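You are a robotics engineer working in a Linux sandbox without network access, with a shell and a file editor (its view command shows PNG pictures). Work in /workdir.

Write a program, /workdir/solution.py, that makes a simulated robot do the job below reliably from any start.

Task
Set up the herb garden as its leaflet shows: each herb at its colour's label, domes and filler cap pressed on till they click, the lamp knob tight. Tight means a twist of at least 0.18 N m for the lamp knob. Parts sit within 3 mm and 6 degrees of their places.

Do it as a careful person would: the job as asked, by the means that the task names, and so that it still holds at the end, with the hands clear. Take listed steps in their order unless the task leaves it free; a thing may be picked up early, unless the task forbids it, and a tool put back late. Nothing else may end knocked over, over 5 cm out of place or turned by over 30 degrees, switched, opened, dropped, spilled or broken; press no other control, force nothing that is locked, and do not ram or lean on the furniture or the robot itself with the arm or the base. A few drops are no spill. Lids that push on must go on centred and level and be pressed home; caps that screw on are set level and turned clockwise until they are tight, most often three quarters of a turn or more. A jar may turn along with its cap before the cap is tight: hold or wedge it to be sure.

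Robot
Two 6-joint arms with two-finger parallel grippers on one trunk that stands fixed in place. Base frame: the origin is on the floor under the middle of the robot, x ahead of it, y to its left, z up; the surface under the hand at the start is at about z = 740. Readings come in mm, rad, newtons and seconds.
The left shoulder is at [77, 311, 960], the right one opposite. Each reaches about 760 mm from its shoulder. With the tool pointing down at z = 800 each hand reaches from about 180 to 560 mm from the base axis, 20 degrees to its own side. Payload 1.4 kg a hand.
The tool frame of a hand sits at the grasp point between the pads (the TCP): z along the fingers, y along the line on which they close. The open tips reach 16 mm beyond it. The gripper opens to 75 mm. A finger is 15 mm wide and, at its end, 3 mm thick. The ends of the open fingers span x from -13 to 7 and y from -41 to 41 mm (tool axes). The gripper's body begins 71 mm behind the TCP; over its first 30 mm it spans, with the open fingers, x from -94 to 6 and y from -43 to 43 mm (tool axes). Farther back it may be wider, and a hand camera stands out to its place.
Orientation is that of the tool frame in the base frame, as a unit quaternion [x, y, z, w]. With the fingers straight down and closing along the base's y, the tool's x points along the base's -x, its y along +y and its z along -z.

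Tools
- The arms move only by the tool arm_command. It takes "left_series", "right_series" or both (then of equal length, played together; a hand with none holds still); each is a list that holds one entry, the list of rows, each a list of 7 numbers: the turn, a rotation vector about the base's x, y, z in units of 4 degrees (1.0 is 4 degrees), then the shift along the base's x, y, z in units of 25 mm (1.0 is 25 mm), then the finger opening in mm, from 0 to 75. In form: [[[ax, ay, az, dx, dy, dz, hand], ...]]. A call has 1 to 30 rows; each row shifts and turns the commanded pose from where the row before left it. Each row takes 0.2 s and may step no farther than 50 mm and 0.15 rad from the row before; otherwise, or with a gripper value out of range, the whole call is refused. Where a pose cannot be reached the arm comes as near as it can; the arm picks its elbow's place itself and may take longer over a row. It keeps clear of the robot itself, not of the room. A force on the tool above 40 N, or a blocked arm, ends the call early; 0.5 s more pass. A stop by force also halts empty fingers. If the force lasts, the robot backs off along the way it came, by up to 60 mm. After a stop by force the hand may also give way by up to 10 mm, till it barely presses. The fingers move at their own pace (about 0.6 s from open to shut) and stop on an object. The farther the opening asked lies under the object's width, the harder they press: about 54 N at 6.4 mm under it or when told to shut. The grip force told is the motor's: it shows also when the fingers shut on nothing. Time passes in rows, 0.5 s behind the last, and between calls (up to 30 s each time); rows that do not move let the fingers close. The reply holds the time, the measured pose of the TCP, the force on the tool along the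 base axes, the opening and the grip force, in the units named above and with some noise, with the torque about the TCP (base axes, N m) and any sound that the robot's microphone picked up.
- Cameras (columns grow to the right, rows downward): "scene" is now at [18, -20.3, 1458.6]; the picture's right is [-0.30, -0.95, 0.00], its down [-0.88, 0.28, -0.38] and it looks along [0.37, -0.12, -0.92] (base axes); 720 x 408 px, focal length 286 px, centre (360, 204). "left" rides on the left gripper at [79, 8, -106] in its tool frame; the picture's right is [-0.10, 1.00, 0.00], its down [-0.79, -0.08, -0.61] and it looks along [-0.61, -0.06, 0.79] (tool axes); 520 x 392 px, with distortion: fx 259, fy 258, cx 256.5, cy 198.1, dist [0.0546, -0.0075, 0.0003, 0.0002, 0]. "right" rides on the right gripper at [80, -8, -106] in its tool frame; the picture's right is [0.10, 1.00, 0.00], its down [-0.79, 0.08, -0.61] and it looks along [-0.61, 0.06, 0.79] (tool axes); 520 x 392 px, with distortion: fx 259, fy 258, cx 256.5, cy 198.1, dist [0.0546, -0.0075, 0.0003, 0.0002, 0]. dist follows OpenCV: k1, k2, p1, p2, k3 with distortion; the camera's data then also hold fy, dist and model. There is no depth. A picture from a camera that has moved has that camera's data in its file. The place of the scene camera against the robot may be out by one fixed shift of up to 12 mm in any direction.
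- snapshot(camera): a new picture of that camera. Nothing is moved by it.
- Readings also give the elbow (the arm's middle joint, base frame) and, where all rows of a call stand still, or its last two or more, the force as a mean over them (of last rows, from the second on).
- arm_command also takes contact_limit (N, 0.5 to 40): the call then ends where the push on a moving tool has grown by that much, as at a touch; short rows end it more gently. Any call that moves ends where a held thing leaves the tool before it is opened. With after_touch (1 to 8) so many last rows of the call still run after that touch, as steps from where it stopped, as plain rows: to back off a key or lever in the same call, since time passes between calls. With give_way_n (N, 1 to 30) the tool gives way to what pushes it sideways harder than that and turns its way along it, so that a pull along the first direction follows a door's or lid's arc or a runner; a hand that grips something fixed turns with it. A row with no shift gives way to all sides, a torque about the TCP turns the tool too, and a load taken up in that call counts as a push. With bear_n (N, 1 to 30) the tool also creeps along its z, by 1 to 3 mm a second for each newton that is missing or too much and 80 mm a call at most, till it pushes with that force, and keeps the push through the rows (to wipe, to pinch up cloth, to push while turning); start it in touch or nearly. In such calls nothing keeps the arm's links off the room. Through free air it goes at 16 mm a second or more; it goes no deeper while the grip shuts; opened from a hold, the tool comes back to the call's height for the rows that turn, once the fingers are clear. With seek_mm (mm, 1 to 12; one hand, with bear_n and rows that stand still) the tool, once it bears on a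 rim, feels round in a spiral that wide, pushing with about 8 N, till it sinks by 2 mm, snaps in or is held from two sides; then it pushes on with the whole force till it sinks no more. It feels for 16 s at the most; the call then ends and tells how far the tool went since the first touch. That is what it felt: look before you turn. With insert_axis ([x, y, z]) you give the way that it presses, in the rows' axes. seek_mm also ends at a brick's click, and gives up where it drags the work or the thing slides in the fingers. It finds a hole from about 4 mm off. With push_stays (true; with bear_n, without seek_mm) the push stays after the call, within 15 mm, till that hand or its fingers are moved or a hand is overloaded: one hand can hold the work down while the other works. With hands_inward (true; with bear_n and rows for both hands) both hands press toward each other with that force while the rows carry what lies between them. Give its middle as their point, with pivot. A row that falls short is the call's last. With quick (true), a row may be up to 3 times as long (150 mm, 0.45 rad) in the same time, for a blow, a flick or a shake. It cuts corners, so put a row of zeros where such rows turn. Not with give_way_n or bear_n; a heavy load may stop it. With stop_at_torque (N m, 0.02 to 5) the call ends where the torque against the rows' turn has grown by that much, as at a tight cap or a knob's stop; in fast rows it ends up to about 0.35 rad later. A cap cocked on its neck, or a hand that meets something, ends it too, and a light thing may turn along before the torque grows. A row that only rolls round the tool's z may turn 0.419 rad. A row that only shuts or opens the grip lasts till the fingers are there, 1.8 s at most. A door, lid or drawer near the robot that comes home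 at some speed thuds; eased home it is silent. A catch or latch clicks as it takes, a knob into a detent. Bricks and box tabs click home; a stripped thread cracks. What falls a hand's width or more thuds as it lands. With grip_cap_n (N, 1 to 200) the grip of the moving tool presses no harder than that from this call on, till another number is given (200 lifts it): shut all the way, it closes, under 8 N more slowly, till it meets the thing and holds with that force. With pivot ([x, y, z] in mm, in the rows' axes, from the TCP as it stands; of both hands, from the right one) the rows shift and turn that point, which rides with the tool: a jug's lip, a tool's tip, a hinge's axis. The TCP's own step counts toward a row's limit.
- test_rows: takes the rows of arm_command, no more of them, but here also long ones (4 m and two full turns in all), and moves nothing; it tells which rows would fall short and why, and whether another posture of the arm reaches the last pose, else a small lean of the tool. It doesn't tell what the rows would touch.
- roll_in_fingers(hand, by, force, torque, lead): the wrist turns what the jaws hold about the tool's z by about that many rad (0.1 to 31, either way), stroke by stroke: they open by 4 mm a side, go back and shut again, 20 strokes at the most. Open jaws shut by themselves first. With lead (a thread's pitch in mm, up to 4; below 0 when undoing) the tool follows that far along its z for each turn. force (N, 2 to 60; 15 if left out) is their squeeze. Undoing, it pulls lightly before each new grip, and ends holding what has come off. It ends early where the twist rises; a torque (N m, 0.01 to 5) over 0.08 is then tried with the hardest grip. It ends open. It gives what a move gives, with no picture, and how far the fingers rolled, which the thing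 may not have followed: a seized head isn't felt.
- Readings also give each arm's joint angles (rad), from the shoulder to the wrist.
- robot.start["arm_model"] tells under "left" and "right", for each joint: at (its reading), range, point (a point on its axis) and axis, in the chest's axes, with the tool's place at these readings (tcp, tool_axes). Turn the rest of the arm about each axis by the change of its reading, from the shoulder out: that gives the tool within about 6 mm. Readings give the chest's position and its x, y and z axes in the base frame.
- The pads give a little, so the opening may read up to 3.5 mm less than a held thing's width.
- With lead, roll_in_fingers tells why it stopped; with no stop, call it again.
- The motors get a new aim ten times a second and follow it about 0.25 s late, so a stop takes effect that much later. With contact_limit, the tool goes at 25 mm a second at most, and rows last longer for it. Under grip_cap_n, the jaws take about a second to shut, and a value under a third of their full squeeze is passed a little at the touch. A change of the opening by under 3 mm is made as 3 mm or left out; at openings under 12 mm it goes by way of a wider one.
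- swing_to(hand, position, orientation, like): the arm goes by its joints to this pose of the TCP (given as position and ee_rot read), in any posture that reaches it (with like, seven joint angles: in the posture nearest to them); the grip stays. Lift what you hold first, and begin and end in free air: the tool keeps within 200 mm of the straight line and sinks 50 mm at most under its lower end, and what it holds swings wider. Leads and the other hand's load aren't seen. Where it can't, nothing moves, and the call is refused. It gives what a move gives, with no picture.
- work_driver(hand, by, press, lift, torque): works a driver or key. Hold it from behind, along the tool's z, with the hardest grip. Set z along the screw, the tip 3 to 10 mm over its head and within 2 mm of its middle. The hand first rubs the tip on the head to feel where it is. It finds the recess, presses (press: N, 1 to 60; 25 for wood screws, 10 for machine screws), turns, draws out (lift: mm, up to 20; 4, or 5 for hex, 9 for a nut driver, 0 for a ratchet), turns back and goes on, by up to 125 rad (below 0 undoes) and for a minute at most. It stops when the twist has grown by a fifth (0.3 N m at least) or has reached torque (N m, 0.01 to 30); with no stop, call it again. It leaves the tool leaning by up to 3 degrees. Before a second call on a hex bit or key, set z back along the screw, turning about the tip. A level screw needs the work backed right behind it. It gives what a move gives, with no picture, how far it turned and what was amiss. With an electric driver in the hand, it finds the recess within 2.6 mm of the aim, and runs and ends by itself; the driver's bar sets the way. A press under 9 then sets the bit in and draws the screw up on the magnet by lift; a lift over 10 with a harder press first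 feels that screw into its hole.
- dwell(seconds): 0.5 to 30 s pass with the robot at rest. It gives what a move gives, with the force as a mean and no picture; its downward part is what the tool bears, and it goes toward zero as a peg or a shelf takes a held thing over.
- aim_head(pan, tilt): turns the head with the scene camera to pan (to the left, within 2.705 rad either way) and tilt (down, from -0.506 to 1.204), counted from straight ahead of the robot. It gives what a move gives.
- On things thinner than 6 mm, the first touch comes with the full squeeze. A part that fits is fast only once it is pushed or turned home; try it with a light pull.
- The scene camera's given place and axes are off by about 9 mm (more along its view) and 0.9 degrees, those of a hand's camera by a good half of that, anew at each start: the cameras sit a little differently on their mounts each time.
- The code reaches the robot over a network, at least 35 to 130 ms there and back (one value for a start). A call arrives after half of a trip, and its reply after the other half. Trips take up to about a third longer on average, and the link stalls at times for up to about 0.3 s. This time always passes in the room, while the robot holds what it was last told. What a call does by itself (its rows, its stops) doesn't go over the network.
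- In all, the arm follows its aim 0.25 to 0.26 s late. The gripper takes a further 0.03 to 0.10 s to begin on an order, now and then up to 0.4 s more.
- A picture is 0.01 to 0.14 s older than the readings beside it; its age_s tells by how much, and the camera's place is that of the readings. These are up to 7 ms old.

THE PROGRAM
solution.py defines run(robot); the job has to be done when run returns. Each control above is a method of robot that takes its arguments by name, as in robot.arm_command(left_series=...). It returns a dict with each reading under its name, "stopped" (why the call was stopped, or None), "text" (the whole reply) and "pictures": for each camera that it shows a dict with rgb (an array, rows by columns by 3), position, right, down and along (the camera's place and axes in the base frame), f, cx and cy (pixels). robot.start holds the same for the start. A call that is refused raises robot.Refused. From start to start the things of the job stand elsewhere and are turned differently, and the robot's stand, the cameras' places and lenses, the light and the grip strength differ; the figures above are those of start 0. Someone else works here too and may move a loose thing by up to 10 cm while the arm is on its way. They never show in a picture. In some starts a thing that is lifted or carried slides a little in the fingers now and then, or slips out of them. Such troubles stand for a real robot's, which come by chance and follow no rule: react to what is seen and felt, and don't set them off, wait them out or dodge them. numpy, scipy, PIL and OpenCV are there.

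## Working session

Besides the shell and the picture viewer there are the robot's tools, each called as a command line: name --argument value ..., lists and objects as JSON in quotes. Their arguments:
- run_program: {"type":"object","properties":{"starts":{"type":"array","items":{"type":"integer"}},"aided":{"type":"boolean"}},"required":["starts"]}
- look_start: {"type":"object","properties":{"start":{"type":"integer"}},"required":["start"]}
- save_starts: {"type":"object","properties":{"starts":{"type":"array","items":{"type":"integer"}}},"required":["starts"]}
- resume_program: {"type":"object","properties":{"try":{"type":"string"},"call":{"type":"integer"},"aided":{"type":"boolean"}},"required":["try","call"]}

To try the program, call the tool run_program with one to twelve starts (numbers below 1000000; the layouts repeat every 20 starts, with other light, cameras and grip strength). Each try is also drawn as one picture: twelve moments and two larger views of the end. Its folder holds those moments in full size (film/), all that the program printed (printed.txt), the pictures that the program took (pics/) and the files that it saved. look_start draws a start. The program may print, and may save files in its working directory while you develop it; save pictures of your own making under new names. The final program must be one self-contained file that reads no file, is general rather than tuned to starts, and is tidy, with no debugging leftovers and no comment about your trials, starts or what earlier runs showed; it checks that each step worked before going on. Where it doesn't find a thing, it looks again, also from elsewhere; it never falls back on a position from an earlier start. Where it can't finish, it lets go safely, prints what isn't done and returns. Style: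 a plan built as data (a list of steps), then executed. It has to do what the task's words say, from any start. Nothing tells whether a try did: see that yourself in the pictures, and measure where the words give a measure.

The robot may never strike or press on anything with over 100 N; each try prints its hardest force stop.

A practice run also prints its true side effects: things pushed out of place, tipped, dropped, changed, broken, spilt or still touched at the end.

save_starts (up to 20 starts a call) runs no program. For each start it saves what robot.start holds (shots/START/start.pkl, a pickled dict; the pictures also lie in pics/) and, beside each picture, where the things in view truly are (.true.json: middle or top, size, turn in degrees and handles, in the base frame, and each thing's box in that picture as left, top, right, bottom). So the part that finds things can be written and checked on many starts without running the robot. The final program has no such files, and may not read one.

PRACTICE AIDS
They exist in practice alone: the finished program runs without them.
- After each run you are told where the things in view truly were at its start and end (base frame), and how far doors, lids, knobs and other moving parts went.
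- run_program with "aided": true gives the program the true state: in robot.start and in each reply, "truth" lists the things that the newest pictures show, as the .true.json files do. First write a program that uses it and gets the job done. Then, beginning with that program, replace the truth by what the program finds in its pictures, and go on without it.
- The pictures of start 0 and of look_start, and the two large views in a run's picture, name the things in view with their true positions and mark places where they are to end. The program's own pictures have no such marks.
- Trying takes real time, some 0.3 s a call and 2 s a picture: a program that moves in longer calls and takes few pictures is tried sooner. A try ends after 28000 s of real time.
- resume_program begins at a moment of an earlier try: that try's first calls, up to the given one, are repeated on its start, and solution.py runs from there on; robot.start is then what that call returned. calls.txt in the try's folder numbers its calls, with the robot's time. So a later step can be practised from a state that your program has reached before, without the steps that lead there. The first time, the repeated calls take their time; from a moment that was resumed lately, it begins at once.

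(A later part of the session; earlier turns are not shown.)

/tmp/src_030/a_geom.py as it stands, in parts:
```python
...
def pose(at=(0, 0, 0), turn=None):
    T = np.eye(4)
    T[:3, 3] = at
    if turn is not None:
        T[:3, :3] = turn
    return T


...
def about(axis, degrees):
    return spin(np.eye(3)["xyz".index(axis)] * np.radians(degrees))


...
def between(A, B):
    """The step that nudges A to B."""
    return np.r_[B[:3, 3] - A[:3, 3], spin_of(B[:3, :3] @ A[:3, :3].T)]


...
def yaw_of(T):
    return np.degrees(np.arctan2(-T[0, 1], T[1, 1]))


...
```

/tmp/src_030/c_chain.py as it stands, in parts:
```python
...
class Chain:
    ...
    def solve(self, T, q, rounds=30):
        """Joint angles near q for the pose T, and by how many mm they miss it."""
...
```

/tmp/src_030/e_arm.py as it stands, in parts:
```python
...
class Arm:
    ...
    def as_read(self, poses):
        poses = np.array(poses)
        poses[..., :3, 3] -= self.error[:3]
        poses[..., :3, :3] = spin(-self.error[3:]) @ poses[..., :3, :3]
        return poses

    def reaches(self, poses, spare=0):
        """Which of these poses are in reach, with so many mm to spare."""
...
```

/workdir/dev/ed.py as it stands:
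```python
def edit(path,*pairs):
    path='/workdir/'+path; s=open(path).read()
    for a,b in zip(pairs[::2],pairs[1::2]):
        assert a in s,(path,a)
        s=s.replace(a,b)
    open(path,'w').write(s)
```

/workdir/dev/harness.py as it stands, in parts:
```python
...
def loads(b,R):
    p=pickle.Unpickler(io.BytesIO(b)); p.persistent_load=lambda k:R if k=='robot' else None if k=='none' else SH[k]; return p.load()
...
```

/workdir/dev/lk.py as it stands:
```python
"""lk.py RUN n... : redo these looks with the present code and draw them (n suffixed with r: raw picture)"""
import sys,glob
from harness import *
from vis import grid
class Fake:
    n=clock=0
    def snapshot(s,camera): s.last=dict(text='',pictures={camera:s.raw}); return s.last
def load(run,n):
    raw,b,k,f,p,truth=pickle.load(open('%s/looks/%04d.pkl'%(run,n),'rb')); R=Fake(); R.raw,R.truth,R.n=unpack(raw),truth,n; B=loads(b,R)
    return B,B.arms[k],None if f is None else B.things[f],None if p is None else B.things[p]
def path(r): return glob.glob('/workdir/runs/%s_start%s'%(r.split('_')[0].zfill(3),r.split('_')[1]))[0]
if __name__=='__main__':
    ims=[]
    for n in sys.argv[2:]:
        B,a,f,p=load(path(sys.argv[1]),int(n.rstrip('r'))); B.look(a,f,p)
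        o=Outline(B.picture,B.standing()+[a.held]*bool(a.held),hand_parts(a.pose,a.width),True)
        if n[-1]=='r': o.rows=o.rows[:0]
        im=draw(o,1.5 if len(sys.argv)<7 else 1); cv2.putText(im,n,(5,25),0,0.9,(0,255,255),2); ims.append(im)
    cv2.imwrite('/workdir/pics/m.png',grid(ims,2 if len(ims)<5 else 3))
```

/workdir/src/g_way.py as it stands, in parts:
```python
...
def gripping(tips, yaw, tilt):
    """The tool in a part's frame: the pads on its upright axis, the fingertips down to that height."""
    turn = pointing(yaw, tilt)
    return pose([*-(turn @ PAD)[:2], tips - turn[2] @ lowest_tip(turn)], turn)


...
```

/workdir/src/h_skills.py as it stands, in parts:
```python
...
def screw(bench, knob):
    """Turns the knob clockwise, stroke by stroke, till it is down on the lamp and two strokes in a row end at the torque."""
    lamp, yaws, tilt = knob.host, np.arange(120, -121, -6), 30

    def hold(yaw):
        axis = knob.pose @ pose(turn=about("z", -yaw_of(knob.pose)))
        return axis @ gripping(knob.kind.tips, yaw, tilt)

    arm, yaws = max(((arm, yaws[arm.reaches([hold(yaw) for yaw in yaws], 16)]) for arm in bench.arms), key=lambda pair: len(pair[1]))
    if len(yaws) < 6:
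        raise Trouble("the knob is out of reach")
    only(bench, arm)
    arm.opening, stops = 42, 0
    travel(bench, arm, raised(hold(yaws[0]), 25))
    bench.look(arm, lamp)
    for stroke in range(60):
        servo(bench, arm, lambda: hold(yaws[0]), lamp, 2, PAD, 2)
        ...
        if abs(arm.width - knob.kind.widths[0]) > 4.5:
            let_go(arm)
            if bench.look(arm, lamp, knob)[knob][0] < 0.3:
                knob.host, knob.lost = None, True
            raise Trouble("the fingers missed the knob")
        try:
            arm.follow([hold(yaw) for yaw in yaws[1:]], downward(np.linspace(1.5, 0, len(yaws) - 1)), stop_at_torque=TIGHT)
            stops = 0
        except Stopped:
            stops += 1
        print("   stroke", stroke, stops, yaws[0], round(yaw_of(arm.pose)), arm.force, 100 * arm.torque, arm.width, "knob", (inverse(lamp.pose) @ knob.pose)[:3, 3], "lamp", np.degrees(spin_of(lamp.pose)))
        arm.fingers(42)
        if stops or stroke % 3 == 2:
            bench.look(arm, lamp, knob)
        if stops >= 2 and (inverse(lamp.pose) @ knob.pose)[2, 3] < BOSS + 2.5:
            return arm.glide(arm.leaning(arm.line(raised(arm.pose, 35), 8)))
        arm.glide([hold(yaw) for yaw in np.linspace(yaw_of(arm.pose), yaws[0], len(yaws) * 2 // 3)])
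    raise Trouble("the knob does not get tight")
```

```bash
cd /workdir/dev && cat > t63.py <<'E'
from lk import *
np.set_printoptions(precision=2,suppress=True,linewidth=200)
rows=[]
for run in sorted(glob.glob('/workdir/runs/03[1-3]_*')):
    for f in sorted(glob.glob(run+'/looks/[0-9]*.pkl')):
        raw,b,k,fo,p,truth=pickle.load(open(f,'rb')); B=loads(b,None); a=B.arms[k]
        rows.append((run[-11:],f[-8:-4],k,a.q.copy(),between(a.told,a.aim)*D-a.sag*D,a.pose,bool(a.held)))
pickle.dump(rows,open('/tmp/rows.pkl','wb'))
print(len(rows))
E
time python t63.py; cat > t64.py <<'E'
import pickle,numpy as np
np.set_printoptions(precision=2,suppress=True,linewidth=200)
rows=pickle.load(open('/tmp/rows.pkl','rb'))
q=np.array([r[3] for r in rows]); e=np.array([np.linalg.norm(r[4][:3]) for r in rows])
for lo in np.arange(0.3,1.3,0.05):
    m=(q[:,2]>=lo)&(q[:,2]<lo+0.05)
    if m.any(): print('%.2f'%lo,m.sum(),np.percentile(e[m],[50,90,100]),(e[m]>16).sum())
for r,x in zip(rows,e):
    if x>18: print(r[0],r[1],r[2],r[3],r[4],r[5][:3,3].round(),r[6])
E
python t64.py | head -90
```

```text
3799
0.55 14 [ 5.98  7.59 30.51] 1
0.60 59 [ 5.5   7.82 23.59] 2
0.65 77 [5.45 7.49 8.27] 0
0.70 195 [ 5.75  8.1  12.13] 0
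0.75 230 [ 5.93  8.29 12.21] 0
0.80 216 [ 5.84  8.64 11.07] 0
0.85 251 [ 6.49 10.2  23.72] 4
0.90 218 [ 6.49 11.   44.77] 14
0.95 136 [ 6.5  14.26 60.03] 13
1.00 142 [ 7.4  22.96 46.07] 24
1.05 97 [ 8.62 33.88 82.77] 21
1.10 85 [  7.65  13.75 133.09] 6
1.15 91 [ 5.59  9.32 14.99] 0
1.20 172 [ 5.91  9.18 15.02] 0
1.25 241 [ 6.27  9.5  56.74] 2
/032_start0 0070 0 [ 0.68  0.84  1.37  0.63  1.2  -0.82] [-24.31  -1.61   0.28   1.13   3.94  -1.5 ] [427. -33. 799.] True
/032_start0 0072 0 [ 0.78  0.65  1.71  0.44  1.23 -0.71] [-22.59   0.04   0.29   0.86   3.62  -2.11] [361. -33. 799.] True
/032_start0 0074 0 [ 0.82  0.59  1.81  0.39  1.24 -0.68] [-20.3   -2.19   1.84   0.14   3.29  -1.93] [334. -34. 799.] True
/032_start0 0102 0 [0.79 1.05 0.96 1.02 1.68 0.8 ] [ -6.16   6.75 -24.14   1.96   1.57  -0.02] [396. -59. 791.] True
/032_start0 0104 0 [0.79 1.05 0.97 1.02 1.68 0.8 ] [ -8.95  11.6  -32.63   2.87   2.58  -0.23] [396. -58. 789.] True
/032_start0 0106 0 [0.79 1.06 0.96 1.02 1.68 0.8 ] [ -9.98  14.19 -38.95   3.56   2.93  -0.21] [396. -58. 788.] True
/032_start0 0108 0 [0.79 1.06 0.96 1.02 1.68 0.8 ] [-17.64  23.58 -51.9    5.52   4.47  -0.06] [396. -58. 785.] True
/032_start1 0071 0 [ 0.7   0.81  1.39  0.59  1.22 -0.84] [-23.39  -0.82   0.08   1.12   3.83  -1.45] [425. -34. 803.] True
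/032_start1 0073 0 [ 0.81  0.64  1.7   0.43  1.26 -0.73] [-23.16   1.44  -0.08   0.71   3.53  -1.64] [359. -33. 803.] True
/032_start1 0075 0 [ 0.86  0.58  1.8   0.38  1.27 -0.7 ] [-21.09  -1.19   1.74   0.06   3.29  -1.54] [334. -33. 804.] True
/032_start1 0104 0 [0.81 1.   1.06 0.92 1.66 0.78] [ -7.12   5.45 -20.48   1.76   1.67  -0.48] [394. -58. 791.] True
/032_start1 0106 0 [0.81 1.01 1.05 0.92 1.66 0.78] [ -8.52   7.14 -26.65   2.27   1.97  -0.36] [395. -58. 789.] True
032_start10 0050 0 [ 0.7   0.83  1.39  0.6   1.21 -0.88] [-22.64   0.01  -0.31   1.09   3.56  -1.56] [425. -33. 799.] True
032_start10 0052 0 [ 0.8   0.64  1.72  0.41  1.25 -0.77] [-21.24   1.49  -0.06   0.65   3.38  -1.9 ] [357. -34. 799.] True
032_start10 0054 0 [ 0.84  0.59  1.82  0.36  1.26 -0.74] [-18.03  -0.66   1.35   0.2    3.1   -1.71] [333. -33. 799.] True
032_start10 0078 0 [0.81 1.03 1.02 0.97 1.68 0.73] [ -5.14   7.65 -20.82   1.86   1.9   -0.23] [393. -58. 788.] True
032_start10 0080 0 [0.81 1.03 1.02 0.97 1.68 0.73] [ -6.69   9.21 -28.19   2.51   2.24  -0.21] [393. -58. 789.] True
032_start10 0082 0 [0.81 1.04 1.02 0.96 1.68 0.73] [-10.44  14.   -36.44   3.74   2.93  -0.06] [394. -57. 786.] True
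032_start11 0050 0 [ 0.71  0.82  1.37  0.6   1.24 -0.83] [-24.95   0.11  -1.23   1.14   4.1   -1.35] [427. -39. 803.] True
032_start11 0052 0 [ 0.81  0.64  1.68  0.43  1.27 -0.72] [-24.17   2.07  -1.01   1.12   4.04  -1.83] [365. -39. 804.] True
032_start11 0054 0 [ 0.87  0.57  1.8   0.37  1.29 -0.68] [-21.51   1.02   0.29   0.41   3.69  -1.71] [335. -39. 803.] True
032_start11 0086 0 [0.81 0.99 1.07 0.9  1.67 0.78] [ -4.72   7.25 -24.53   1.84   1.67  -0.02] [397. -61. 791.] True
032_start11 0088 0 [0.81 0.99 1.08 0.89 1.67 0.78] [ -8.39  12.26 -32.28   3.15   2.55  -0.  ] [397. -61. 789.] True
032_start11 0090 0 [0.81 1.   1.06 0.9  1.67 0.78] [ -9.72  14.74 -39.14   3.55   2.71   0.01] [398. -61. 788.] True
032_start11 0092 0 [0.81 1.   1.08 0.89 1.67 0.78] [-16.61  23.58 -52.3    5.67   4.3    0.08] [397. -60. 784.] True
/032_start2 0065 0 [ 0.7   0.85  1.34  0.65  1.24 -0.78] [-22.93   0.77   0.94   0.93   3.77  -1.41] [424. -34. 799.] True
/032_start2 0067 0 [ 0.81  0.66  1.68  0.48  1.28 -0.68] [-21.39   2.7    0.6    0.81   3.59  -1.44] [357. -33. 799.] True
/032_start2 0069 0 [ 0.85  0.6   1.77  0.42  1.29 -0.65] [-19.46   1.16   1.65   0.23   3.35  -1.32] [332. -33. 799.] True
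/032_start2 0100 0 [0.8  1.03 1.02 0.96 1.68 0.84] [ -5.45   6.09 -20.     1.98   1.37  -0.26] [395. -59. 790.] True
/032_start3 0072 0 [ 0.71  0.84  1.36  0.62  1.25 -0.78] [-22.79  -0.19   0.75   0.73   3.96  -1.43] [424. -34. 796.] True
/032_start3 0074 0 [ 0.81  0.66  1.7   0.45  1.28 -0.67] [-20.65  -0.34   0.86   0.47   3.77  -1.57] [357. -32. 796.] True
/032_start3 0076 0 [ 0.86  0.6   1.79  0.4   1.3  -0.64] [-18.24  -3.39   2.55  -0.66   3.33  -1.78] [332. -32. 796.] True
/032_start3 0108 0 [0.8  1.   1.06 0.93 1.67 0.82] [ -1.72   5.87 -20.63   1.52   0.88   0.54] [394. -59. 792.] True
/032_start3 0110 0 [0.8  1.01 1.06 0.92 1.68 0.82] [ -7.75  13.14 -31.17   3.11   2.18   0.57] [395. -58. 790.] True
/032_start3 0112 0 [0.8  1.01 1.07 0.91 1.68 0.82] [-11.04  18.   -39.19   4.44   3.01   0.48] [394. -58. 788.] True
/032_start4 0066 0 [ 0.7   0.82  1.37  0.6   1.22 -0.79] [-24.85  -0.17   0.12   1.12   4.13  -2.04] [428. -35. 803.] True
/032_start4 0068 0 [ 0.8   0.65  1.67  0.45  1.25 -0.7 ] [-25.31   2.33   0.62   0.89   3.62  -1.85] [366. -37. 803.] True
/032_start4 0070 0 [ 0.85  0.59  1.79  0.39  1.26 -0.66] [-22.95   1.71   1.27   0.72   3.65  -1.8 ] [337. -38. 802.] True
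/032_start4 0102 0 [0.8  1.03 1.   0.94 1.66 0.83] [ -6.25   7.03 -24.02   2.03   1.41  -0.29] [403. -64. 791.] True
/032_start4 0104 0 [0.8  1.03 1.01 0.93 1.66 0.83] [-11.11  11.33 -33.06   3.35   2.42  -0.16] [404. -64. 791.] True
/032_start4 0106 0 [0.8  1.03 1.02 0.93 1.66 0.83] [-13.97  16.27 -40.77   4.53   3.18   0.24] [404. -64. 789.] True
/032_start5 0080 0 [ 0.72  0.8   1.42  0.55  1.25 -0.73] [-24.22   1.28  -0.18   1.07   3.79  -2.08] [424. -37. 801.] True
/032_start5 0082 0 [ 0.82  0.62  1.73  0.38  1.28 -0.62] [-21.99   1.66   0.05   0.95   3.6   -2.08] [359. -37. 801.] True
/032_start5 0084 0 [ 0.87  0.57  1.82  0.34  1.3  -0.58] [-21.6    1.76   1.33   0.33   3.29  -2.35] [335. -39. 800.] True
/032_start5 0121 0 [0.81 0.99 1.09 0.88 1.68 0.88] [ -4.29   7.24 -22.67   1.75   1.55  -0.32] [398. -62. 793.] True
/032_start5 0123 0 [0.81 1.   1.08 0.88 1.67 0.88] [ -8.14  11.95 -30.09   3.02   1.91   0.05] [398. -62. 790.] True
/032_start6 0051 0 [ 0.65  0.83  1.41  0.6   1.13 -0.82] [-20.88  -2.05   0.95   1.03   2.83  -1.39] [423. -29. 798.] True
/032_start6 0053 0 [ 0.76  0.63  1.76  0.41  1.17 -0.71] [-18.28  -0.72   0.9    0.46   2.58  -1.95] [350. -30. 799.] True
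/032_start6 0086 0 [0.77 1.1  0.91 1.07 1.63 0.8 ] [ -5.29   7.1  -19.58   1.62   1.73  -0.27] [392. -61. 784.] True
/032_start7 0051 0 [ 0.68  0.82  1.4   0.59  1.19 -0.84] [-22.73  -1.04   0.27   1.     3.68  -1.63] [425. -32. 799.] True
/032_start7 0053 0 [ 0.79  0.64  1.72  0.42  1.23 -0.74] [-21.23   0.11   0.6    0.73   3.23  -1.65] [357. -32. 798.] True
/032_start7 0055 0 [ 0.83  0.59  1.81  0.37  1.24 -0.7 ] [-20.81  -0.76   2.12   0.17   3.    -1.66] [334. -33. 798.] True
/032_start7 0103 0 [0.8  1.02 1.03 0.95 1.68 0.77] [ -3.5    8.88 -23.47   2.14   1.38   0.11] [396. -58. 791.] True
/032_start7 0105 0 [0.8  1.02 1.04 0.95 1.68 0.77] [ -7.09  13.35 -31.43   3.19   2.28   0.15] [395. -58. 788.] True
/032_start7 0107 0 [0.8  1.03 1.04 0.94 1.68 0.76] [-11.45  18.3  -39.98   4.45   3.26   0.17] [396. -58. 787.] True
/032_start8 0052 0 [ 0.7   0.81  1.4   0.58  1.21 -0.81] [-23.34   0.55   0.35   0.75   3.67  -1.92] [424. -37. 801.] True
/032_start8 0054 0 [ 0.8   0.63  1.73  0.4   1.24 -0.71] [-21.34   0.76   0.54   0.55   3.38  -1.65] [357. -36. 802.] True
/032_start8 0056 0 [ 0.85  0.57  1.83  0.35  1.25 -0.67] [-17.99  -1.65   1.92  -0.07   3.04  -1.49] [330. -36. 801.] True
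/032_start8 0084 0 [0.81 1.04 1.   0.96 1.68 0.79] [ -2.43   5.69 -18.48   1.43   1.48  -0.05] [396. -61. 788.] True
/032_start8 0086 0 [0.81 1.04 1.   0.97 1.68 0.79] [ -6.92  11.17 -26.9    2.76   2.3   -0.03] [395. -61. 787.] True
/032_start9 0057 0 [ 0.66  0.84  1.38  0.63  1.16 -0.82] [-22.92  -2.21   1.66   0.92   3.73  -1.79] [425. -29. 798.] True
/032_start9 0059 0 [ 0.76  0.65  1.72  0.45  1.2  -0.73] [-21.86  -1.58   1.49   0.36   3.53  -1.5 ] [357. -27. 797.] True
/032_start9 0061 0 [ 0.8   0.6   1.81  0.39  1.22 -0.69] [-19.23  -4.21   2.65  -0.66   3.05  -2.18] [333. -30. 799.] True
/032_start9 0093 0 [0.78 1.09 0.91 1.07 1.67 0.8 ] [ -5.62   7.77 -20.24   1.77   1.87  -0.06] [396. -59. 786.] True
033_start12 0050 0 [ 0.69  0.84  1.36  0.63  1.24 -0.79] [-25.01   0.22   0.01   1.07   3.91  -1.66] [428. -32. 800.] True
033_start12 0052 0 [ 0.8   0.65  1.7   0.45  1.28 -0.69] [-20.83   0.92   0.3    0.8    3.55  -1.42] [359. -32. 801.] True
033_start12 0054 0 [ 0.84  0.59  1.8   0.4   1.29 -0.65] [-19.78  -0.77   1.35  -0.11   3.2   -1.65] [334. -32. 801.] True
033_start12 0102 0 [0.81 1.07 0.95 1.03 1.71 0.82] [ -3.76   7.65 -21.86   2.08   1.46   0.15] [395. -56. 788.] True
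033_start12 0104 0 [0.81 1.07 0.95 1.03 1.71 0.83] [ -5.33   9.3  -29.82   2.59   1.68   0.43] [396. -56. 789.] True
033_start12 0106 0 [0.81 1.08 0.94 1.03 1.71 0.83] [-11.02  17.03 -39.67   4.08   2.8    0.47] [396. -56. 786.] True
033_start12 0336 0 [0.74 0.7  1.47 0.85 1.67 0.47] [ -5.31   4.57 -17.43   1.77   1.34   0.16] [368.  19. 829.] True
033_start12 0338 0 [0.74 0.7  1.47 0.85 1.67 0.47] [ -8.75   8.19 -24.93   2.61   2.1    0.17] [369.  18. 829.] True
033_start12 0836 1 [ 0.96  0.57  1.85  0.61  1.7  -0.71] [ 51.99  12.31   7.94   2.68 -10.62  -0.57] [308. -45. 797.] False
033_start12 0838 1 [ 0.9   0.61  1.79  0.58  1.73 -0.77] [ 44.86  11.14  14.8    2.38 -10.01  -0.71] [342. -45. 794.] False
033_start12 0840 1 [ 0.85  0.66  1.69  0.64  1.7  -0.83] [ 55.52   9.74  13.4    2.36 -11.07  -0.86] [364. -45. 796.] False
real	0m6.838s
user	0m3.549s
sys	0m1.567s
Traceback (most recent call last):
  File "/workdir/dev/t64.py", line 9, in <module>
    if x>18: print(r[0],r[1],r[2],r[3],r[4],r[5][:3,3].round(),r[6])
             ~~~~~^^^^^^^^^^^^^^^^^^^^^^^^^^^^^^^^^^^^^^^^^^^^^^^^^^
BrokenPipeError: [Errno 32] Broken pipe
```

```bash
cd /workdir/dev && cat > t65.py <<'E'
from harness import *
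import glob
for run in sorted(glob.glob('/workdir/runs/03[1-3]_*/state22.pkl')):
    B=loads(pickle.load(open(run,'rb'))[0],None); knob=B.one('knob'); yaws=np.arange(120,-121,-6)
    hold=lambda yaw: knob.pose@pose(turn=about('z',-yaw_of(knob.pose)))@gripping(knob.kind.tips,yaw,30)
    out=[]
    for spare in (16,22,28,34):
        arm,ys=max(((a,yaws[a.reaches([hold(y) for y in yaws],spare)]) for a in B.arms),key=lambda p:len(p[1]))
        q=arm.chain.solve(arm.as_read([hold(y) for y in ys]),arm.chain.rest)[0]
        out.append('%s %d..%d n%d q2min %.2f'%(arm.side[0],ys[0],ys[-1],len(ys),q[:,2].min()))
    print(run[-24:-12],out)
E
python t65.py
```

```text
/033_start12 ['r 102..-30 n23 q2min 0.80', 'r 96..-30 n22 q2min 0.89', 'r 90..-24 n20 q2min 0.98', 'r 90..-24 n20 q2min 0.98']
/033_start13 ['r 90..-30 n21 q2min 0.83', 'r 90..-24 n20 q2min 0.88', 'r 84..-24 n19 q2min 0.93', 'r 78..-18 n17 q2min 1.01']
/033_start14 ['r 108..-42 n26 q2min 0.80', 'r 102..-36 n24 q2min 0.91', 'r 102..-30 n23 q2min 0.94', 'r 96..-30 n22 q2min 1.01']
/033_start17 ['r 96..-36 n23 q2min 0.85', 'r 96..-30 n22 q2min 0.89', 'r 90..-30 n21 q2min 0.95', 'r 84..-24 n19 q2min 1.03']
/033_start18 ['r 96..-30 n22 q2min 0.90', 'r 96..-30 n22 q2min 0.90', 'r 90..-24 n20 q2min 0.99', 'r 90..-24 n20 q2min 0.99']
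/033_start20 ['r 96..-30 n22 q2min 0.80', 'r 90..-24 n20 q2min 0.90', 'r 84..-18 n18 q2min 0.99', 'r 84..-18 n18 q2min 0.99']
/033_start21 ['r 96..-36 n23 q2min 0.80', 'r 90..-30 n21 q2min 0.90', 'r 90..-24 n20 q2min 0.94', 'r 84..-24 n19 q2min 0.99']
/033_start22 ['r 96..-30 n22 q2min 0.85', 'r 90..-30 n21 q2min 0.86', 'r 90..-24 n20 q2min 0.94', 'r 84..-18 n18 q2min 1.03']
```

```bash
cd /workdir/dev && python - <<'E'
from ed import edit
edit('src/h_skills.py','for yaw in yaws], 16)]) for arm','for yaw in yaws], 22)]) for arm',
'''        except Stopped:
            stops += 1
''','''        except Stopped as stop:
            stops = stops + 1 if "torque" in str(stop) else 0
''')
E
cat ../src/b_kit.py; cat ../src/d_sight.py
```

```text
from a_geom import *

# ---------------------------------------------------------------- the kit (mm; origins at the middle of the foot, x to the back)

WHITE, PALE, GREY, BLACK = (245, 236, 225), (180, 172, 160), (153, 153, 143), (66, 63, 60)
STEEL, GLARE, RUBBER, HOLE = (170, 165, 155), (340, 335, 325), (48, 48, 48), (60, 49, 40)
BLUE, FOAM, SOIL = (80, 135, 182), (42, 102, 152), (50, 34, 22)
HERBS = {"basil": (80, 150, 68), "dill": (234, 185, 57), "thyme": (144, 91, 163), "chive": (234, 126, 59)}
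HOLES = [(36, -52), (36, 52), (-26, -52), (-26, 52)]
LABELS = [(5.2, -52.2), (5.2, 52.2), (-58.4, -52.2), (-58.4, 52.2)]
FILLER, SOCKET, PUMP_POCKET, FILTER_POCKET = (-44, 0), (85, 0), (0, 22), (0, -24)
TANK, RIM, FLOOR, DECK_TOP, BOSS = (68.1, 88.2), 58, 6, 12, 18.3


def slab(half, corner, profile, at=(0, 0), n=5):
    return sweep([(corner + out, z) for out, z in profile], np.subtract(half, corner), at, n)


def handle(half, x, low, high):
    return slab(half, 2.5, [(0, low), (0, high - 2.5), (-0.7, high - 0.7), (-2.4, high)], (x, 0), 2)


def deck_solids(herbs=()):
    return ([(GREY, slab(TANK, 16, [(0, 7), (0, DECK_TOP)])), (GREY, handle((18.4, 5), 7, DECK_TOP, 29)),
             (GREY, block(np.subtract(TANK, 20), 0, 7)), (HOLE, patch(ring(10.2, DECK_TOP, at=FILLER)))]
            + [(HOLE, patch(ring(16.6, DECK_TOP, at=at))) for at in HOLES]
            + [(HERBS[herb], patch(ring(0, DECK_TOP, (4.1, 18), at, 0))) for herb, at in zip(herbs, LABELS)])


class Kind:
    """A sort of part. folds: how many ways round it looks the same (0: round); tips: the height at which the fingertips
    hold it; widths: its width between them, by the tool's yaw on it; squeeze: the grip that it takes (N)."""

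    def __init__(self, solids, count=1, folds=0, tips=None, widths=None, squeeze=None, hold=0, shape=Shape):
        self.solids, self.shape, self.count, self.folds = solids, shape(solids), count, folds
        self.tips, self.widths, self.squeeze, self.hold = tips, widths, squeeze, hold
        self.height = self.shape.points[:, 2].max()
        quarters = [pose(self.shape.middle, about("y", angle)) @ pose(-self.shape.middle) for angle in range(0, 360, 90)]
        self.flips = [flip for flip in quarters if self.same_after(flip[:3, :3])]
        self.guises = [self.mirroring(stance) for stance in self.stances()] if self.shape.shiny else []

    def same_after(self, turn):
        """Whether it looks the same when turned so about its middle."""
        corners = self.shape.points - self.shape.middle
        return set(map(tuple, np.round(corners @ turn.T))) == set(map(tuple, np.round(corners)))

    def righted(self, T):
        """Of the poses that look like T, the one that leans least."""
        return min((T @ flip for flip in self.flips), key=lean_of)

    def mirroring(self, stance):
        """How bare metal may look in that stance: the face that looks up mirrors the light, the others the mat."""
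        shape = Shape(self.solids)
        metal = np.all(shape.colours == SHEEN, 1)
        shape.colours[metal] = np.where(np.abs(shape.normals[metal] @ stance[2:3, :3].T) > 0.7, GLARE, MAT)
        return shape

    @property
    def steady(self):
        """The lean (degrees) from which it surely drops back onto its foot."""
        foot = np.ptp(self.shape.points[self.shape.points[:, 2] < 1, :2], axis=0).min() / 2
        return 0.65 * np.degrees(np.arctan2(foot, self.shape.skin(4)[:, 2].mean()))

    def stances(self):
        """The poses in which it can lie on a level and that look different, upright first."""
        def height(turn):
            return self.shape.skin(4).mean(0) @ turn[2] + self.shape.depth(turn)

        turns = [min((about(axis, angle) for angle in range(70, 111)), key=height) for axis in "yx"[:1 + bool(self.folds)]]
        turns = [turn for turn in turns + [about("y", 180)] if height(turn) < 35 and not self.same_after(turn)]
        return [np.eye(4)] + [pose(self.shape.depth(turn) * UP, turn) for turn in turns]


KIT = {
    "tank": Kind([(WHITE, slab(TANK, 16, [(0, 0), (0, RIM), (-4, RIM), (-4, FLOOR)])), (WHITE, frame((7.2, 12.5), 6.3, 20, 56, SOCKET)),
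                  (PALE, patch(ring(12, FLOOR, np.subtract(TANK, 16), n=5))),
                  (GREY, frame((15, 21), 4, FLOOR, 16, PUMP_POCKET)), (GREY, frame((17.8, 7.9), 3, FLOOR, 17.7, FILTER_POCKET))],
                 folds=1, tips=36, widths={90: 4}, squeeze=50, hold=-66),
    "deck": Kind(deck_solids(), folds=1, tips=15, widths={0: 10}, squeeze=50, hold=3),
    "lamp": Kind([(WHITE, slab((32, 75), 14, [(-1.5, 0), (0, 1.5), (0, 10.1), (-1.5, 11.6)])), (GREY, handle((20.6, 5.8), 13.3, 11.6, 26.8)),
                  (WHITE, block((20.4, 13), 0, 10.7, (52.4, 0))), (WHITE, frame((5.5, 8.2), 6.8, 0, BOSS, SOCKET))],
                 folds=1, tips=14.5, widths={0: 11.6}, squeeze=50, hold=13.7),
    "mast": Kind([(SHEEN, slab((6.9, 11.9), 1.2, [(0, 0), (0, 135.5)], n=1)), (BLACK, block((5.4, 8.2), 135.5, 153.7)),
                  (STEEL, sweep([(2.7, 153.7), (2.7, 168)], n=4))], folds=2, tips=100, widths={0: 24, 90: 14}, squeeze=35),
    "pump": Kind([(BLACK, block((14, 19.8), 0, 31.2)), (GREY, sweep([(4.5, 31.2), (4.5, 44)], n=5))],
                 folds=2, tips=16, widths={0: 40, 90: 28}, squeeze=25),
    "filter": Kind([(FOAM, block((17, 7), 0, 34))], folds=2, tips=18, widths={0: 14, 90: 34}, squeeze=25),
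    "basket": Kind([(WHITE, sweep([(12.1, 0), (16.7, 38), (20.6, 38), (20.6, 45.8), (19.6, 47.6), (14.4, 47.6), (13.2, 46), (9.5, 4)]))],
                   count=4, tips=41, widths={0: 41}, squeeze=10),
    **{herb: Kind([(SOIL, sweep([(9.2, 0), (12.3, 36), (12.4, 50.2)])), (colour, sweep([(12.5, 50.2), (12.5, 56)]))],
                  tips=47, widths={0: 25}, squeeze=6) for herb, colour in HERBS.items()},
    "cap": Kind([(BLUE, sweep([(13, 8), (13, 18.8), (11.5, 20.5)])), (RUBBER, sweep([(9, 0), (9, 8)]))], tips=11, widths={0: 26}, squeeze=15),
    "knob": Kind([(BLACK, sweep([(7.7, 0), (7.7, 5), (12.2, 5), (12.2, 16)])), ((5, 5, 5), patch(ring(3, 16, n=5)))],
                 tips=5.5, widths={0: 24.5}, squeeze=25),
    "dome": Kind([(GLASS, sweep([(22.9, 0), (22.2, 23), (20.4, 28), (13.3, 33.8), (1, 35.8)]))],
                 count=4, tips=12, widths={0: 47}, squeeze=8),
    "holder": Kind([(STEEL, sweep([(11.2, 0), (14.6, 0), (14.6, 14), (11.2, 14)], tube=True))], count=0),
    "stand": Kind([(STEEL, frame((7.8, 12.9), 4, 0, 17.8))], count=0, folds=2),
    "mat": Kind([(MAT, slab((169.5, 349.5), 19.5, [(0, -9), (0, 0)]))], count=0, folds=2, shape=Ground),
}
STANDS_IN = {"mast": "stand", **{herb: "holder" for herb in HERBS}}
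MAST_IN_STAND = Shape([(MAT, KIT["mast"].solids[0][1]), KIT["mast"].solids[1], *KIT["stand"].solids])
TENON, END_FOR_END = Shape(KIT["mast"].solids[1:2]), pose(135.5 * UP, about("y", 180))
TANK_IN_SHADE = Shape(KIT["tank"].solids[:2] + [(HOLE, patch(ring(16, RIM, np.subtract(TANK, 16), n=5)))])


class Thing:
    """Something in the room. host is what it has been built onto, stand what it came in, refuge where it may be left."""

    def __init__(self, name, T, shape=None):
        self.name, self.kind, self.pose = name, KIT.get(name), T
        self.shape = shape or self.kind.shape
        self.host = self.stand = None
        self.lost, self.refuge = False, T

    @property
    def middle(self):
        return carry(self.pose, self.shape.middle)

    @property
    def in_stand(self):
        return bool(self.stand) and np.linalg.norm(between(self.stand.pose, self.pose)[:3]) < 8

    @property
    def upright(self):
        return lean_of(self.pose) < 20

    def covers(self, other):
        """Whether the other's middle lies over this thing's ground plan."""
        plan = carry(self.pose, self.shape.points)[:, :2].astype(np.float32)
        return cv2.pointPolygonTest(cv2.convexHull(plan), other.middle[:2].tolist(), True) > -6


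# ---------------------------------------------------------------- the hand (tool frame)

# Cuts through a finger: z, then x of its edges near to and far from the camera, then y of its inner and outer face.
FINGER = np.array([(-63.3, 8.6, -89.7, 3.1, 22.6), (-54.2, 7.7, -67.8, 2.7, 22.7), (-31, 6.1, -48.5, 2.3, 14.9),
                   (-12.2, 6.1, -30.7, 0.7, 7), (15.7, 5.1, -7.6, 0, 2.6)])
TIP, PAD, TIPS = np.array([-1.5, 0, 15.7]), np.array([-2.0, 0, 10]), np.array([(5.1, 0, 15.7), (-7.6, 0, 15.7)])


def finger(side, pad=0.0):
    cuts = FINGER + pad * np.array([0.5, 1, -1, -1, 1])
    points = np.array([[(near, inner, z), (near, outer, z), (far, outer, z), (far, inner, z)] for z, near, far, inner, outer in cuts])
    faces = sweep([(0, z) for z in cuts[:, 0]], (1, 1), n=0)[1]
    return Shape([(RUBBER, (points.reshape(-1, 3) * [1, side, 1], faces[:, ::side]))])


FINGERS = {side: finger(side) for side in (1, -1)}
SCREENS = {side: finger(side, 1.0) for side in (1, -1)}
BODY = Shape([(RUBBER, block((53, 50), -101, -60, (-43, 0))), (RUBBER, block((45, 42), -190, -101, (-44, 0)))])
CAMERA = Shape([(RUBBER, hull([(x + dx, y, z + dz) for x, z, r in ((82, -109, 17), (5, -170, 10))
                               for dx in (-r, r) for dz in (-r, r) for y in (-r - 8, r + 8)]))])


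def hand_parts(tool, width):
    """What of a hand hides things from its camera."""
    return [Thing("finger", tool @ pose((0, side * width / 2, 0)), SCREENS[side]) for side in (1, -1)] + [Thing("hand", tool, BODY)]


def hand_points(width):
    """Points all over a hand that is open so wide."""
    return np.vstack([FINGERS[side].skin(5) + (0, side * width / 2, 0) for side in (1, -1)] + [BODY.skin(6), CAMERA.skin(8)])
from b_kit import *

# ---------------------------------------------------------------- fitting outlines to a picture

PRIOR = 1.5                                               # what a pose's spread counts for beside one clear edge point


def loose(shift, rise, lean, yaw):
    """How far a pose may be out: mm along the table and upright, degrees about a level and the upright axis."""
    return np.diag(np.r_[shift, shift, rise, np.radians([lean, lean, yaw])])


class Outline:
    """The edges of some things that a picture should show; screens only hide them. Once the things are nearly
    placed, the colours of bare metal and of the background are taken from the picture.
    A row holds: the thing's number, a point and its edge's direction, the contrast across it, and which way is outward."""

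    def __init__(self, picture, things, screens=(), placed=False):
        self.picture, self.things = picture, things
        eye, parts = picture.pose[:3, 3], []
        for k, thing in enumerate(things):
            edge, along = thing.shape.outline(carry(inverse(thing.pose), eye), picture.focal[0], 2.5)
            a, b = thing.shape.points[thing.shape.ends[edge]].transpose(1, 0, 2)
            parts.append(np.c_[np.full(len(edge), k), a + (b - a) * along[:, None], unit(b - a), np.zeros((len(edge), 5))])
        self.rows = np.vstack(parts)
        local = carry(inverse(picture.pose), self.lines()[0])
        self.rows = self.rows[picture.inside(picture.pixels(local)) & (np.abs(local[:, :2]).max(1) < 1.5 * local[:, 2] - 20)]
        if not len(self.rows):
            return
        points, pixels, normals = self.lines()
        rays = picture.rays(np.r_[pixels + 0.5 * normals, pixels - 0.5 * normals])
        solid = [(thing.shape, thing.pose) for thing in [*things, *screens]]
        depth, colour, owner = (a.reshape((2, -1) + a.shape[1:]) for a in cast(solid, eye, rays))
        if placed:
            beyond = picture.sample(np.stack([pixels + 3.5 * normals, pixels - 3.5 * normals]))
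            unknown = np.array([shape.shiny for shape, _ in solid] + [True])[owner]
            colour = np.where(unknown[..., None], beyond[..., :3], colour)
        glass = np.array([shape.clear for shape, _ in solid] + [False])[owner]
        self.rows[:, 7:10] = (colour[0] - colour[1]) * ~glass.any(0)[:, None]
        self.rows[:, 10] = 60.0 * (1 * glass[0] - glass[1]) * (owner.min(0) < 0)
        self.rows[:, 11] = (1 * (owner[1] == self.owner) - (owner[0] == self.owner)) * (0.5 + glass.any(0))
        clear = depth.max(0) > np.linalg.norm(points - eye, axis=1) - 3
        screened = np.any((owner >= len(things)) & (depth < np.linalg.norm(points - eye, axis=1) + 3), 0)
        self.rows = self.rows[clear & ~screened & (np.linalg.norm(self.rows[:, 7:11], axis=1) > 12)]

    @property
    def owner(self):
        return self.rows[:, 0].astype(int)

    def lines(self):
        """Where the samples are now: in space, in the picture, and the normals of their edges there."""
        T = np.array([thing.pose for thing in self.things])[self.owner]
        points = np.einsum("nij,nj->ni", T[:, :3, :3], self.rows[:, 1:4]) + T[:, :3, 3]
        pixels = self.picture.project(points)
        ahead = self.picture.project(points + 0.1 * np.einsum("nij,nj->ni", T[:, :3, :3], self.rows[:, 4:7]))
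        return points, pixels, unit(ahead - pixels)[:, ::-1] * [1, -1]

    def measure(self, reach):
        """Per sample: the offset of the likeliest edge, and its weight."""
        return self.picture.edges(*self.lines()[1:], self.rows[:, 7:11], reach)

    def motions(self, freedoms):
        """How each sample moves in the picture with each of the freedoms' steps."""
        points, pixels, _ = self.lines()
        slope = np.stack([self.picture.project(points + 0.01 * e) - pixels for e in np.eye(3)], -1) / 0.01
        columns = []
        for free in freedoms:
            sign = np.array([thing in free.group for thing in self.things], float)[self.owner] - (self.picture in free.group)
            columns.append(sign[:, None, None] * np.dstack([slope, np.cross((points - free.centre)[:, None], slope)]) @ free.spread)
        return np.dstack(columns)

    def agreement(self):
        """Per thing: the share of its samples that lie on an edge, and their number."""
        if not len(self.rows):
            return {thing: (0.0, 0) for thing in self.things}
        offset, weight = self.measure(2)
        strength = np.minimum(np.linalg.norm(self.rows[:, 7:11], axis=1), 80)
        hit = (np.abs(offset) < 1.1) * np.minimum(weight / np.minimum(strength / 130, 0.5), 1)
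        good, total, count = (np.bincount(self.owner, w, len(self.things)) for w in (hit * strength, strength, None))
        return {thing: (good[k] / max(total[k], 1), count[k]) for k, thing in enumerate(self.things)}


def share_of(shares, things, most=np.inf):
    """How well some things show together, each counting for so many points at most; and at how many points."""
    share, count = np.transpose([shares[thing] for thing in things])
    count = np.minimum(count, most)
    return share @ count / max(count.sum(), 1), count.sum()


def move(group, change):
    for member in group:
        member.pose = change @ member.pose


def put(group, poses):
    for member, T in zip(group, poses):
        member.pose = T


class Freedom:
    """Things and pictures that may move as one, turning about a centre; moved counts in units of the spread."""

    def __init__(self, group, spread, centre=None):
        self.group, self.spread, self.moved = group, spread, np.zeros(6)
        self.centre = group[0].middle if centre is None else centre

    def go(self, moved):
        was, now = (nudged(pose(self.centre), self.spread @ step) for step in (self.moved, moved))
        move(self.group, now @ inverse(was))
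        self.moved = moved


def fit(views, freedoms, *stages, placed=True):
    """Lays things' outlines on the edges in some views (picture, things, screens), and tells how the last view agrees.
    Each stage draws the outlines anew and lists how far off edges are sought. Things may look a little swollen or shrunk."""
    for reaches in stages:
        outlines = [Outline(*view, placed) for view in views]
        swell = block_diag(*[outline.rows[:, 11:] * np.eye(len(outline.things))[outline.owner] for outline in outlines])
        swell = swell[:, swell.any(0)]
        for reach in reaches if len(swell) > 5 else ():
            seen = [outline for outline in outlines if len(outline.rows)]
            offset, weight = np.hstack([outline.measure(reach) for outline in seen])
            J = np.c_[np.vstack([np.einsum("ni,nik->nk", outline.lines()[2], outline.motions(freedoms)) for outline in seen]), swell]
            moved, step = np.concatenate([free.moved for free in freedoms] + [np.zeros(swell.shape[1])]), np.zeros(J.shape[1])
            for _ in range(5):
                trust = weight / (1 + ((offset - J @ step) / (0.3 * reach)) ** 2)
                step = np.linalg.solve(J.T @ (J * trust[:, None]) + PRIOR * np.eye(len(step)), J.T @ (trust * offset) - PRIOR * moved)
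            for k, free in enumerate(freedoms):
                free.go((moved + step)[6 * k:6 * k + 6])
    return outlines[-1].agreement()


def scatter(view, free, width):
    """Tries thousands of moves of a freedom, so many spreads wide and then ever closer round the best, for the one
    that lays most samples on edges."""
    outline = Outline(*view)
    if len(outline.rows) < 12:
        return
    draw, picture = np.random.default_rng(0), outline.picture
    chance = np.bincount(outline.owner)[outline.owner] ** -0.5
    use = draw.choice(len(chance), min(len(chance), 160), replace=False, p=chance / chance.sum())
    pixels, normals = (a[use, None] for a in outline.lines()[1:])
    motions, contrast, elite = outline.motions([free])[use], unit(outline.rows[use, 7:11]), np.zeros((1, 6))
    for count, size, blur in ((6000, 1, 2), (2000, 0.35, 1.6), (1500, 0.15, 1.2), (1000, 0.06, 1)):
        tries = np.r_[elite, elite[draw.integers(len(elite), size=count)] + draw.normal(0, width * size, (count, 6))]
        at, soft = pixels + (motions @ (tries - free.moved).T).swapaxes(1, 2), picture.blurred(blur)
        change = picture.sample(at + 1.4 * blur * normals, soft) - picture.sample(at - 1.4 * blur * normals, soft)
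        merit = np.tanh(np.einsum("nkc,nc->nk", change, contrast) / 30).mean(0) - 0.015 * np.linalg.norm(tries, axis=1) / width
        elite = tries[np.argsort(-merit)[:12]]
    free.go(elite[0])


def refit(view, free, widths, bonus=0.0, least=0.0):
    """Searches ever wider till the view agrees well, and keeps what agrees best for how far it moves things.
    A move has to gain the bonus, and to reach the least share. Tells the agreement."""
    start, shares = free.moved, Outline(*view, True).agreement()
    rated = [(max(share_of(shares, view[1], 200)[0] + bonus, least), (start, shares))]
    for width in widths:
        if max(merit for merit, _ in rated) < 0.7:
            free.go(start)
            if width:
                scatter(view, free, width)
            shares = fit([view], [free], (3, 3) if width else (5, 4), (3, 2))
            rated.append((share_of(shares, view[1], 200)[0] - min(0.02 * np.linalg.norm(free.moved), 0.3), (free.moved, shares)))
    moved, shares = best(rated)
    free.go(moved)
    return shares


# ---------------------------------------------------------------- searching a picture

@functools.lru_cache(maxsize=None)
def template(shape, azimuth, elevation):
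    """Points on a shape and just outside its outline as seen from that side (degrees), the shape's hues there,
    and what each point counts for when it shows that hue."""
    right, up, back = (about("z", azimuth + 90) @ about("x", 90 - elevation)).T
    flat = (shape.points - shape.middle) @ np.c_[right, up]
    low, high = flat.min(0), flat.max(0)
    margin = 3 + 0.1 * (high - low).min()
    counts = np.round(np.sqrt(260 * (high - low + 2 * margin) / (high - low + 2 * margin)[::-1])).astype(int)
    u, v = np.meshgrid(*map(np.linspace, low - margin, high + margin, counts))
    board = shape.middle + u.reshape(-1, 1) * right + v.reshape(-1, 1) * up
    eye = shape.middle + 600 * back
    rays = unit(board - eye)
    depth, colour, owner = cast([(shape, np.eye(4))], eye, rays)
    on = owner == 0
    distance = np.linalg.norm(board[~on, None] - board[on], axis=2)
    rim = np.abs(distance.min(1) - margin) < 0.6 * margin
    shades = hues(np.r_[colour[on], colour[on][distance[rim].argmin(1)]])
    worth = 1.05 - kinship(hues(MAT), shades)
    worth[:on.sum()] /= worth[:on.sum()].sum()
    worth[on.sum():] /= -worth[on.sum():].sum() / 0.8
    return np.r_[(eye + rays * depth[:, None])[on], board[~on][rim]], shades, worth


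def likeness(picture, shape, poses, blur):
    """How well the picture's colours show the shape at each of these poses (1 at best)."""
    view = unit(np.einsum("nji,nj->ni", poses[:, :3, :3], picture.pose[:3, 3] - poses[:, :3, 3]) - shape.middle)
    sides = np.round(np.degrees(np.c_[np.arctan2(view[:, 1], view[:, 0]) / 20, np.arcsin(view[:, 2]) / 12])).astype(int)
    local, soft, score = inverse(picture.pose) @ poses, hues(picture.blurred(blur)), np.zeros(len(poses))
    for side in np.unique(sides, axis=0):
        use = np.flatnonzero(np.all(sides == side, 1))
        points, shades, worth = template(shape, 20 * side[0], 12 * side[1])
        pixels = picture.pixels((points @ local[use, :3, :3].swapaxes(1, 2) + local[use, None, :3, 3]).astype(np.float32))
        score[use] = np.where(picture.inside(pixels, 0), kinship(picture.sample(pixels, soft), shades), 0.3) @ worth
    return score


def search(picture, shape, folds, stance, low, high, wanted, ground=None):
    """The likeliest poses of a shape that rests in `stance` somewhere between the corners low and high.
    ground tells at what height it would rest at each of some poses."""
    girth = np.ptp(carry(stance, shape.points)[:, :2], axis=0).min()
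    step, turn = 2 + min(girth / 5, 12), np.radians(min(30, 1500 / shape.radius))
    eye = picture.pose[:3, 3]
    yaws = np.arange(0, 2 * np.pi / folds, turn) if folds else [0]
    grid = np.stack(np.meshgrid(np.arange(low[0], high[0], step), np.arange(low[1], high[1], step), yaws), -1).reshape(-1, 3)

    def poses(places):
        T = np.tile(np.eye(4), (len(places), 1, 1))
        yaw = places[:, 2] if folds else np.arctan2(eye[1] - places[:, 1], eye[0] - places[:, 0])
        T[:, :2, 3], T[:, :3, :3] = places[:, :2], Rotation.from_rotvec(yaw[:, None] * UP).as_matrix()
        T = T @ stance
        T[:, 2, 3] = ground(T) if ground else stance[2, 3]
        return T

    middles = carry(inverse(picture.pose), (poses(grid) @ np.r_[shape.middle, 1])[:, :3])
    seen = picture.inside(picture.pixels(middles)) & (np.abs(middles[:, :2]).max(1) < 1.5 * middles[:, 2] - 30)
    if not seen.any():
        return []
    grid, scale = grid[seen], picture.focal[0] / np.median(middles[seen, 2])
    peaks = []
    for place in grid[np.argsort(-likeness(picture, shape, poses(grid), 0.15 * step * scale))[:2000]]:
        if len(peaks) < 2 * wanted + 6 and all(np.hypot(*(place - other)[:2]) > 1.5 * step or abs(place[2] - other[2]) > 1.5 * turn for other in peaks):
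            peaks.append(place)
    peaks = np.array(peaks)
    pattern = np.stack(np.meshgrid([0, -step, step], [0, -step, step], [0, -turn, turn] if folds else [0]), -1).reshape(-1, 3)
    for size in (0.6, 0.4, 0.25, 0.12):
        near = peaks[:, None] + size * pattern
        score = likeness(picture, shape, poses(near.reshape(-1, 3)), 0).reshape(len(peaks), -1)
        peaks = near[np.arange(len(peaks)), score.argmax(1)]
    return sorted(zip(score.max(1), poses(peaks)), key=lambda found: -found[0])


def slanted(picture, shape, T, ground):
    """The likeliest pose near T for a shape that may lean on other things; ground tells at what height it would rest."""
    draw, elite = np.random.default_rng(0), T[None]
    for size in (1, 0.7, 0.5, 0.3, 0.2, 0.1):
        steps = draw.normal(0, size * np.array([shape.radius / 5, shape.radius / 5, 0, 0.4, 0.4, 0.15]), (500, 6))
        poses = elite[draw.integers(len(elite), size=len(steps))] @ pose(shape.middle)
        poses[:, :3, 3] += steps[:, :3]
        poses[:, :3, :3] = Rotation.from_rotvec(steps[:, 3:]).as_matrix() @ poses[:, :3, :3]
        poses = poses @ pose(-shape.middle)
        poses[:, 2, 3] = ground(poses) + draw.normal(0, 2, len(poses))
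        poses = np.r_[elite, poses]
        elite = poses[np.argsort(-likeness(picture, shape, poses, 2 * size))[:10]]
    return elite[0]
```

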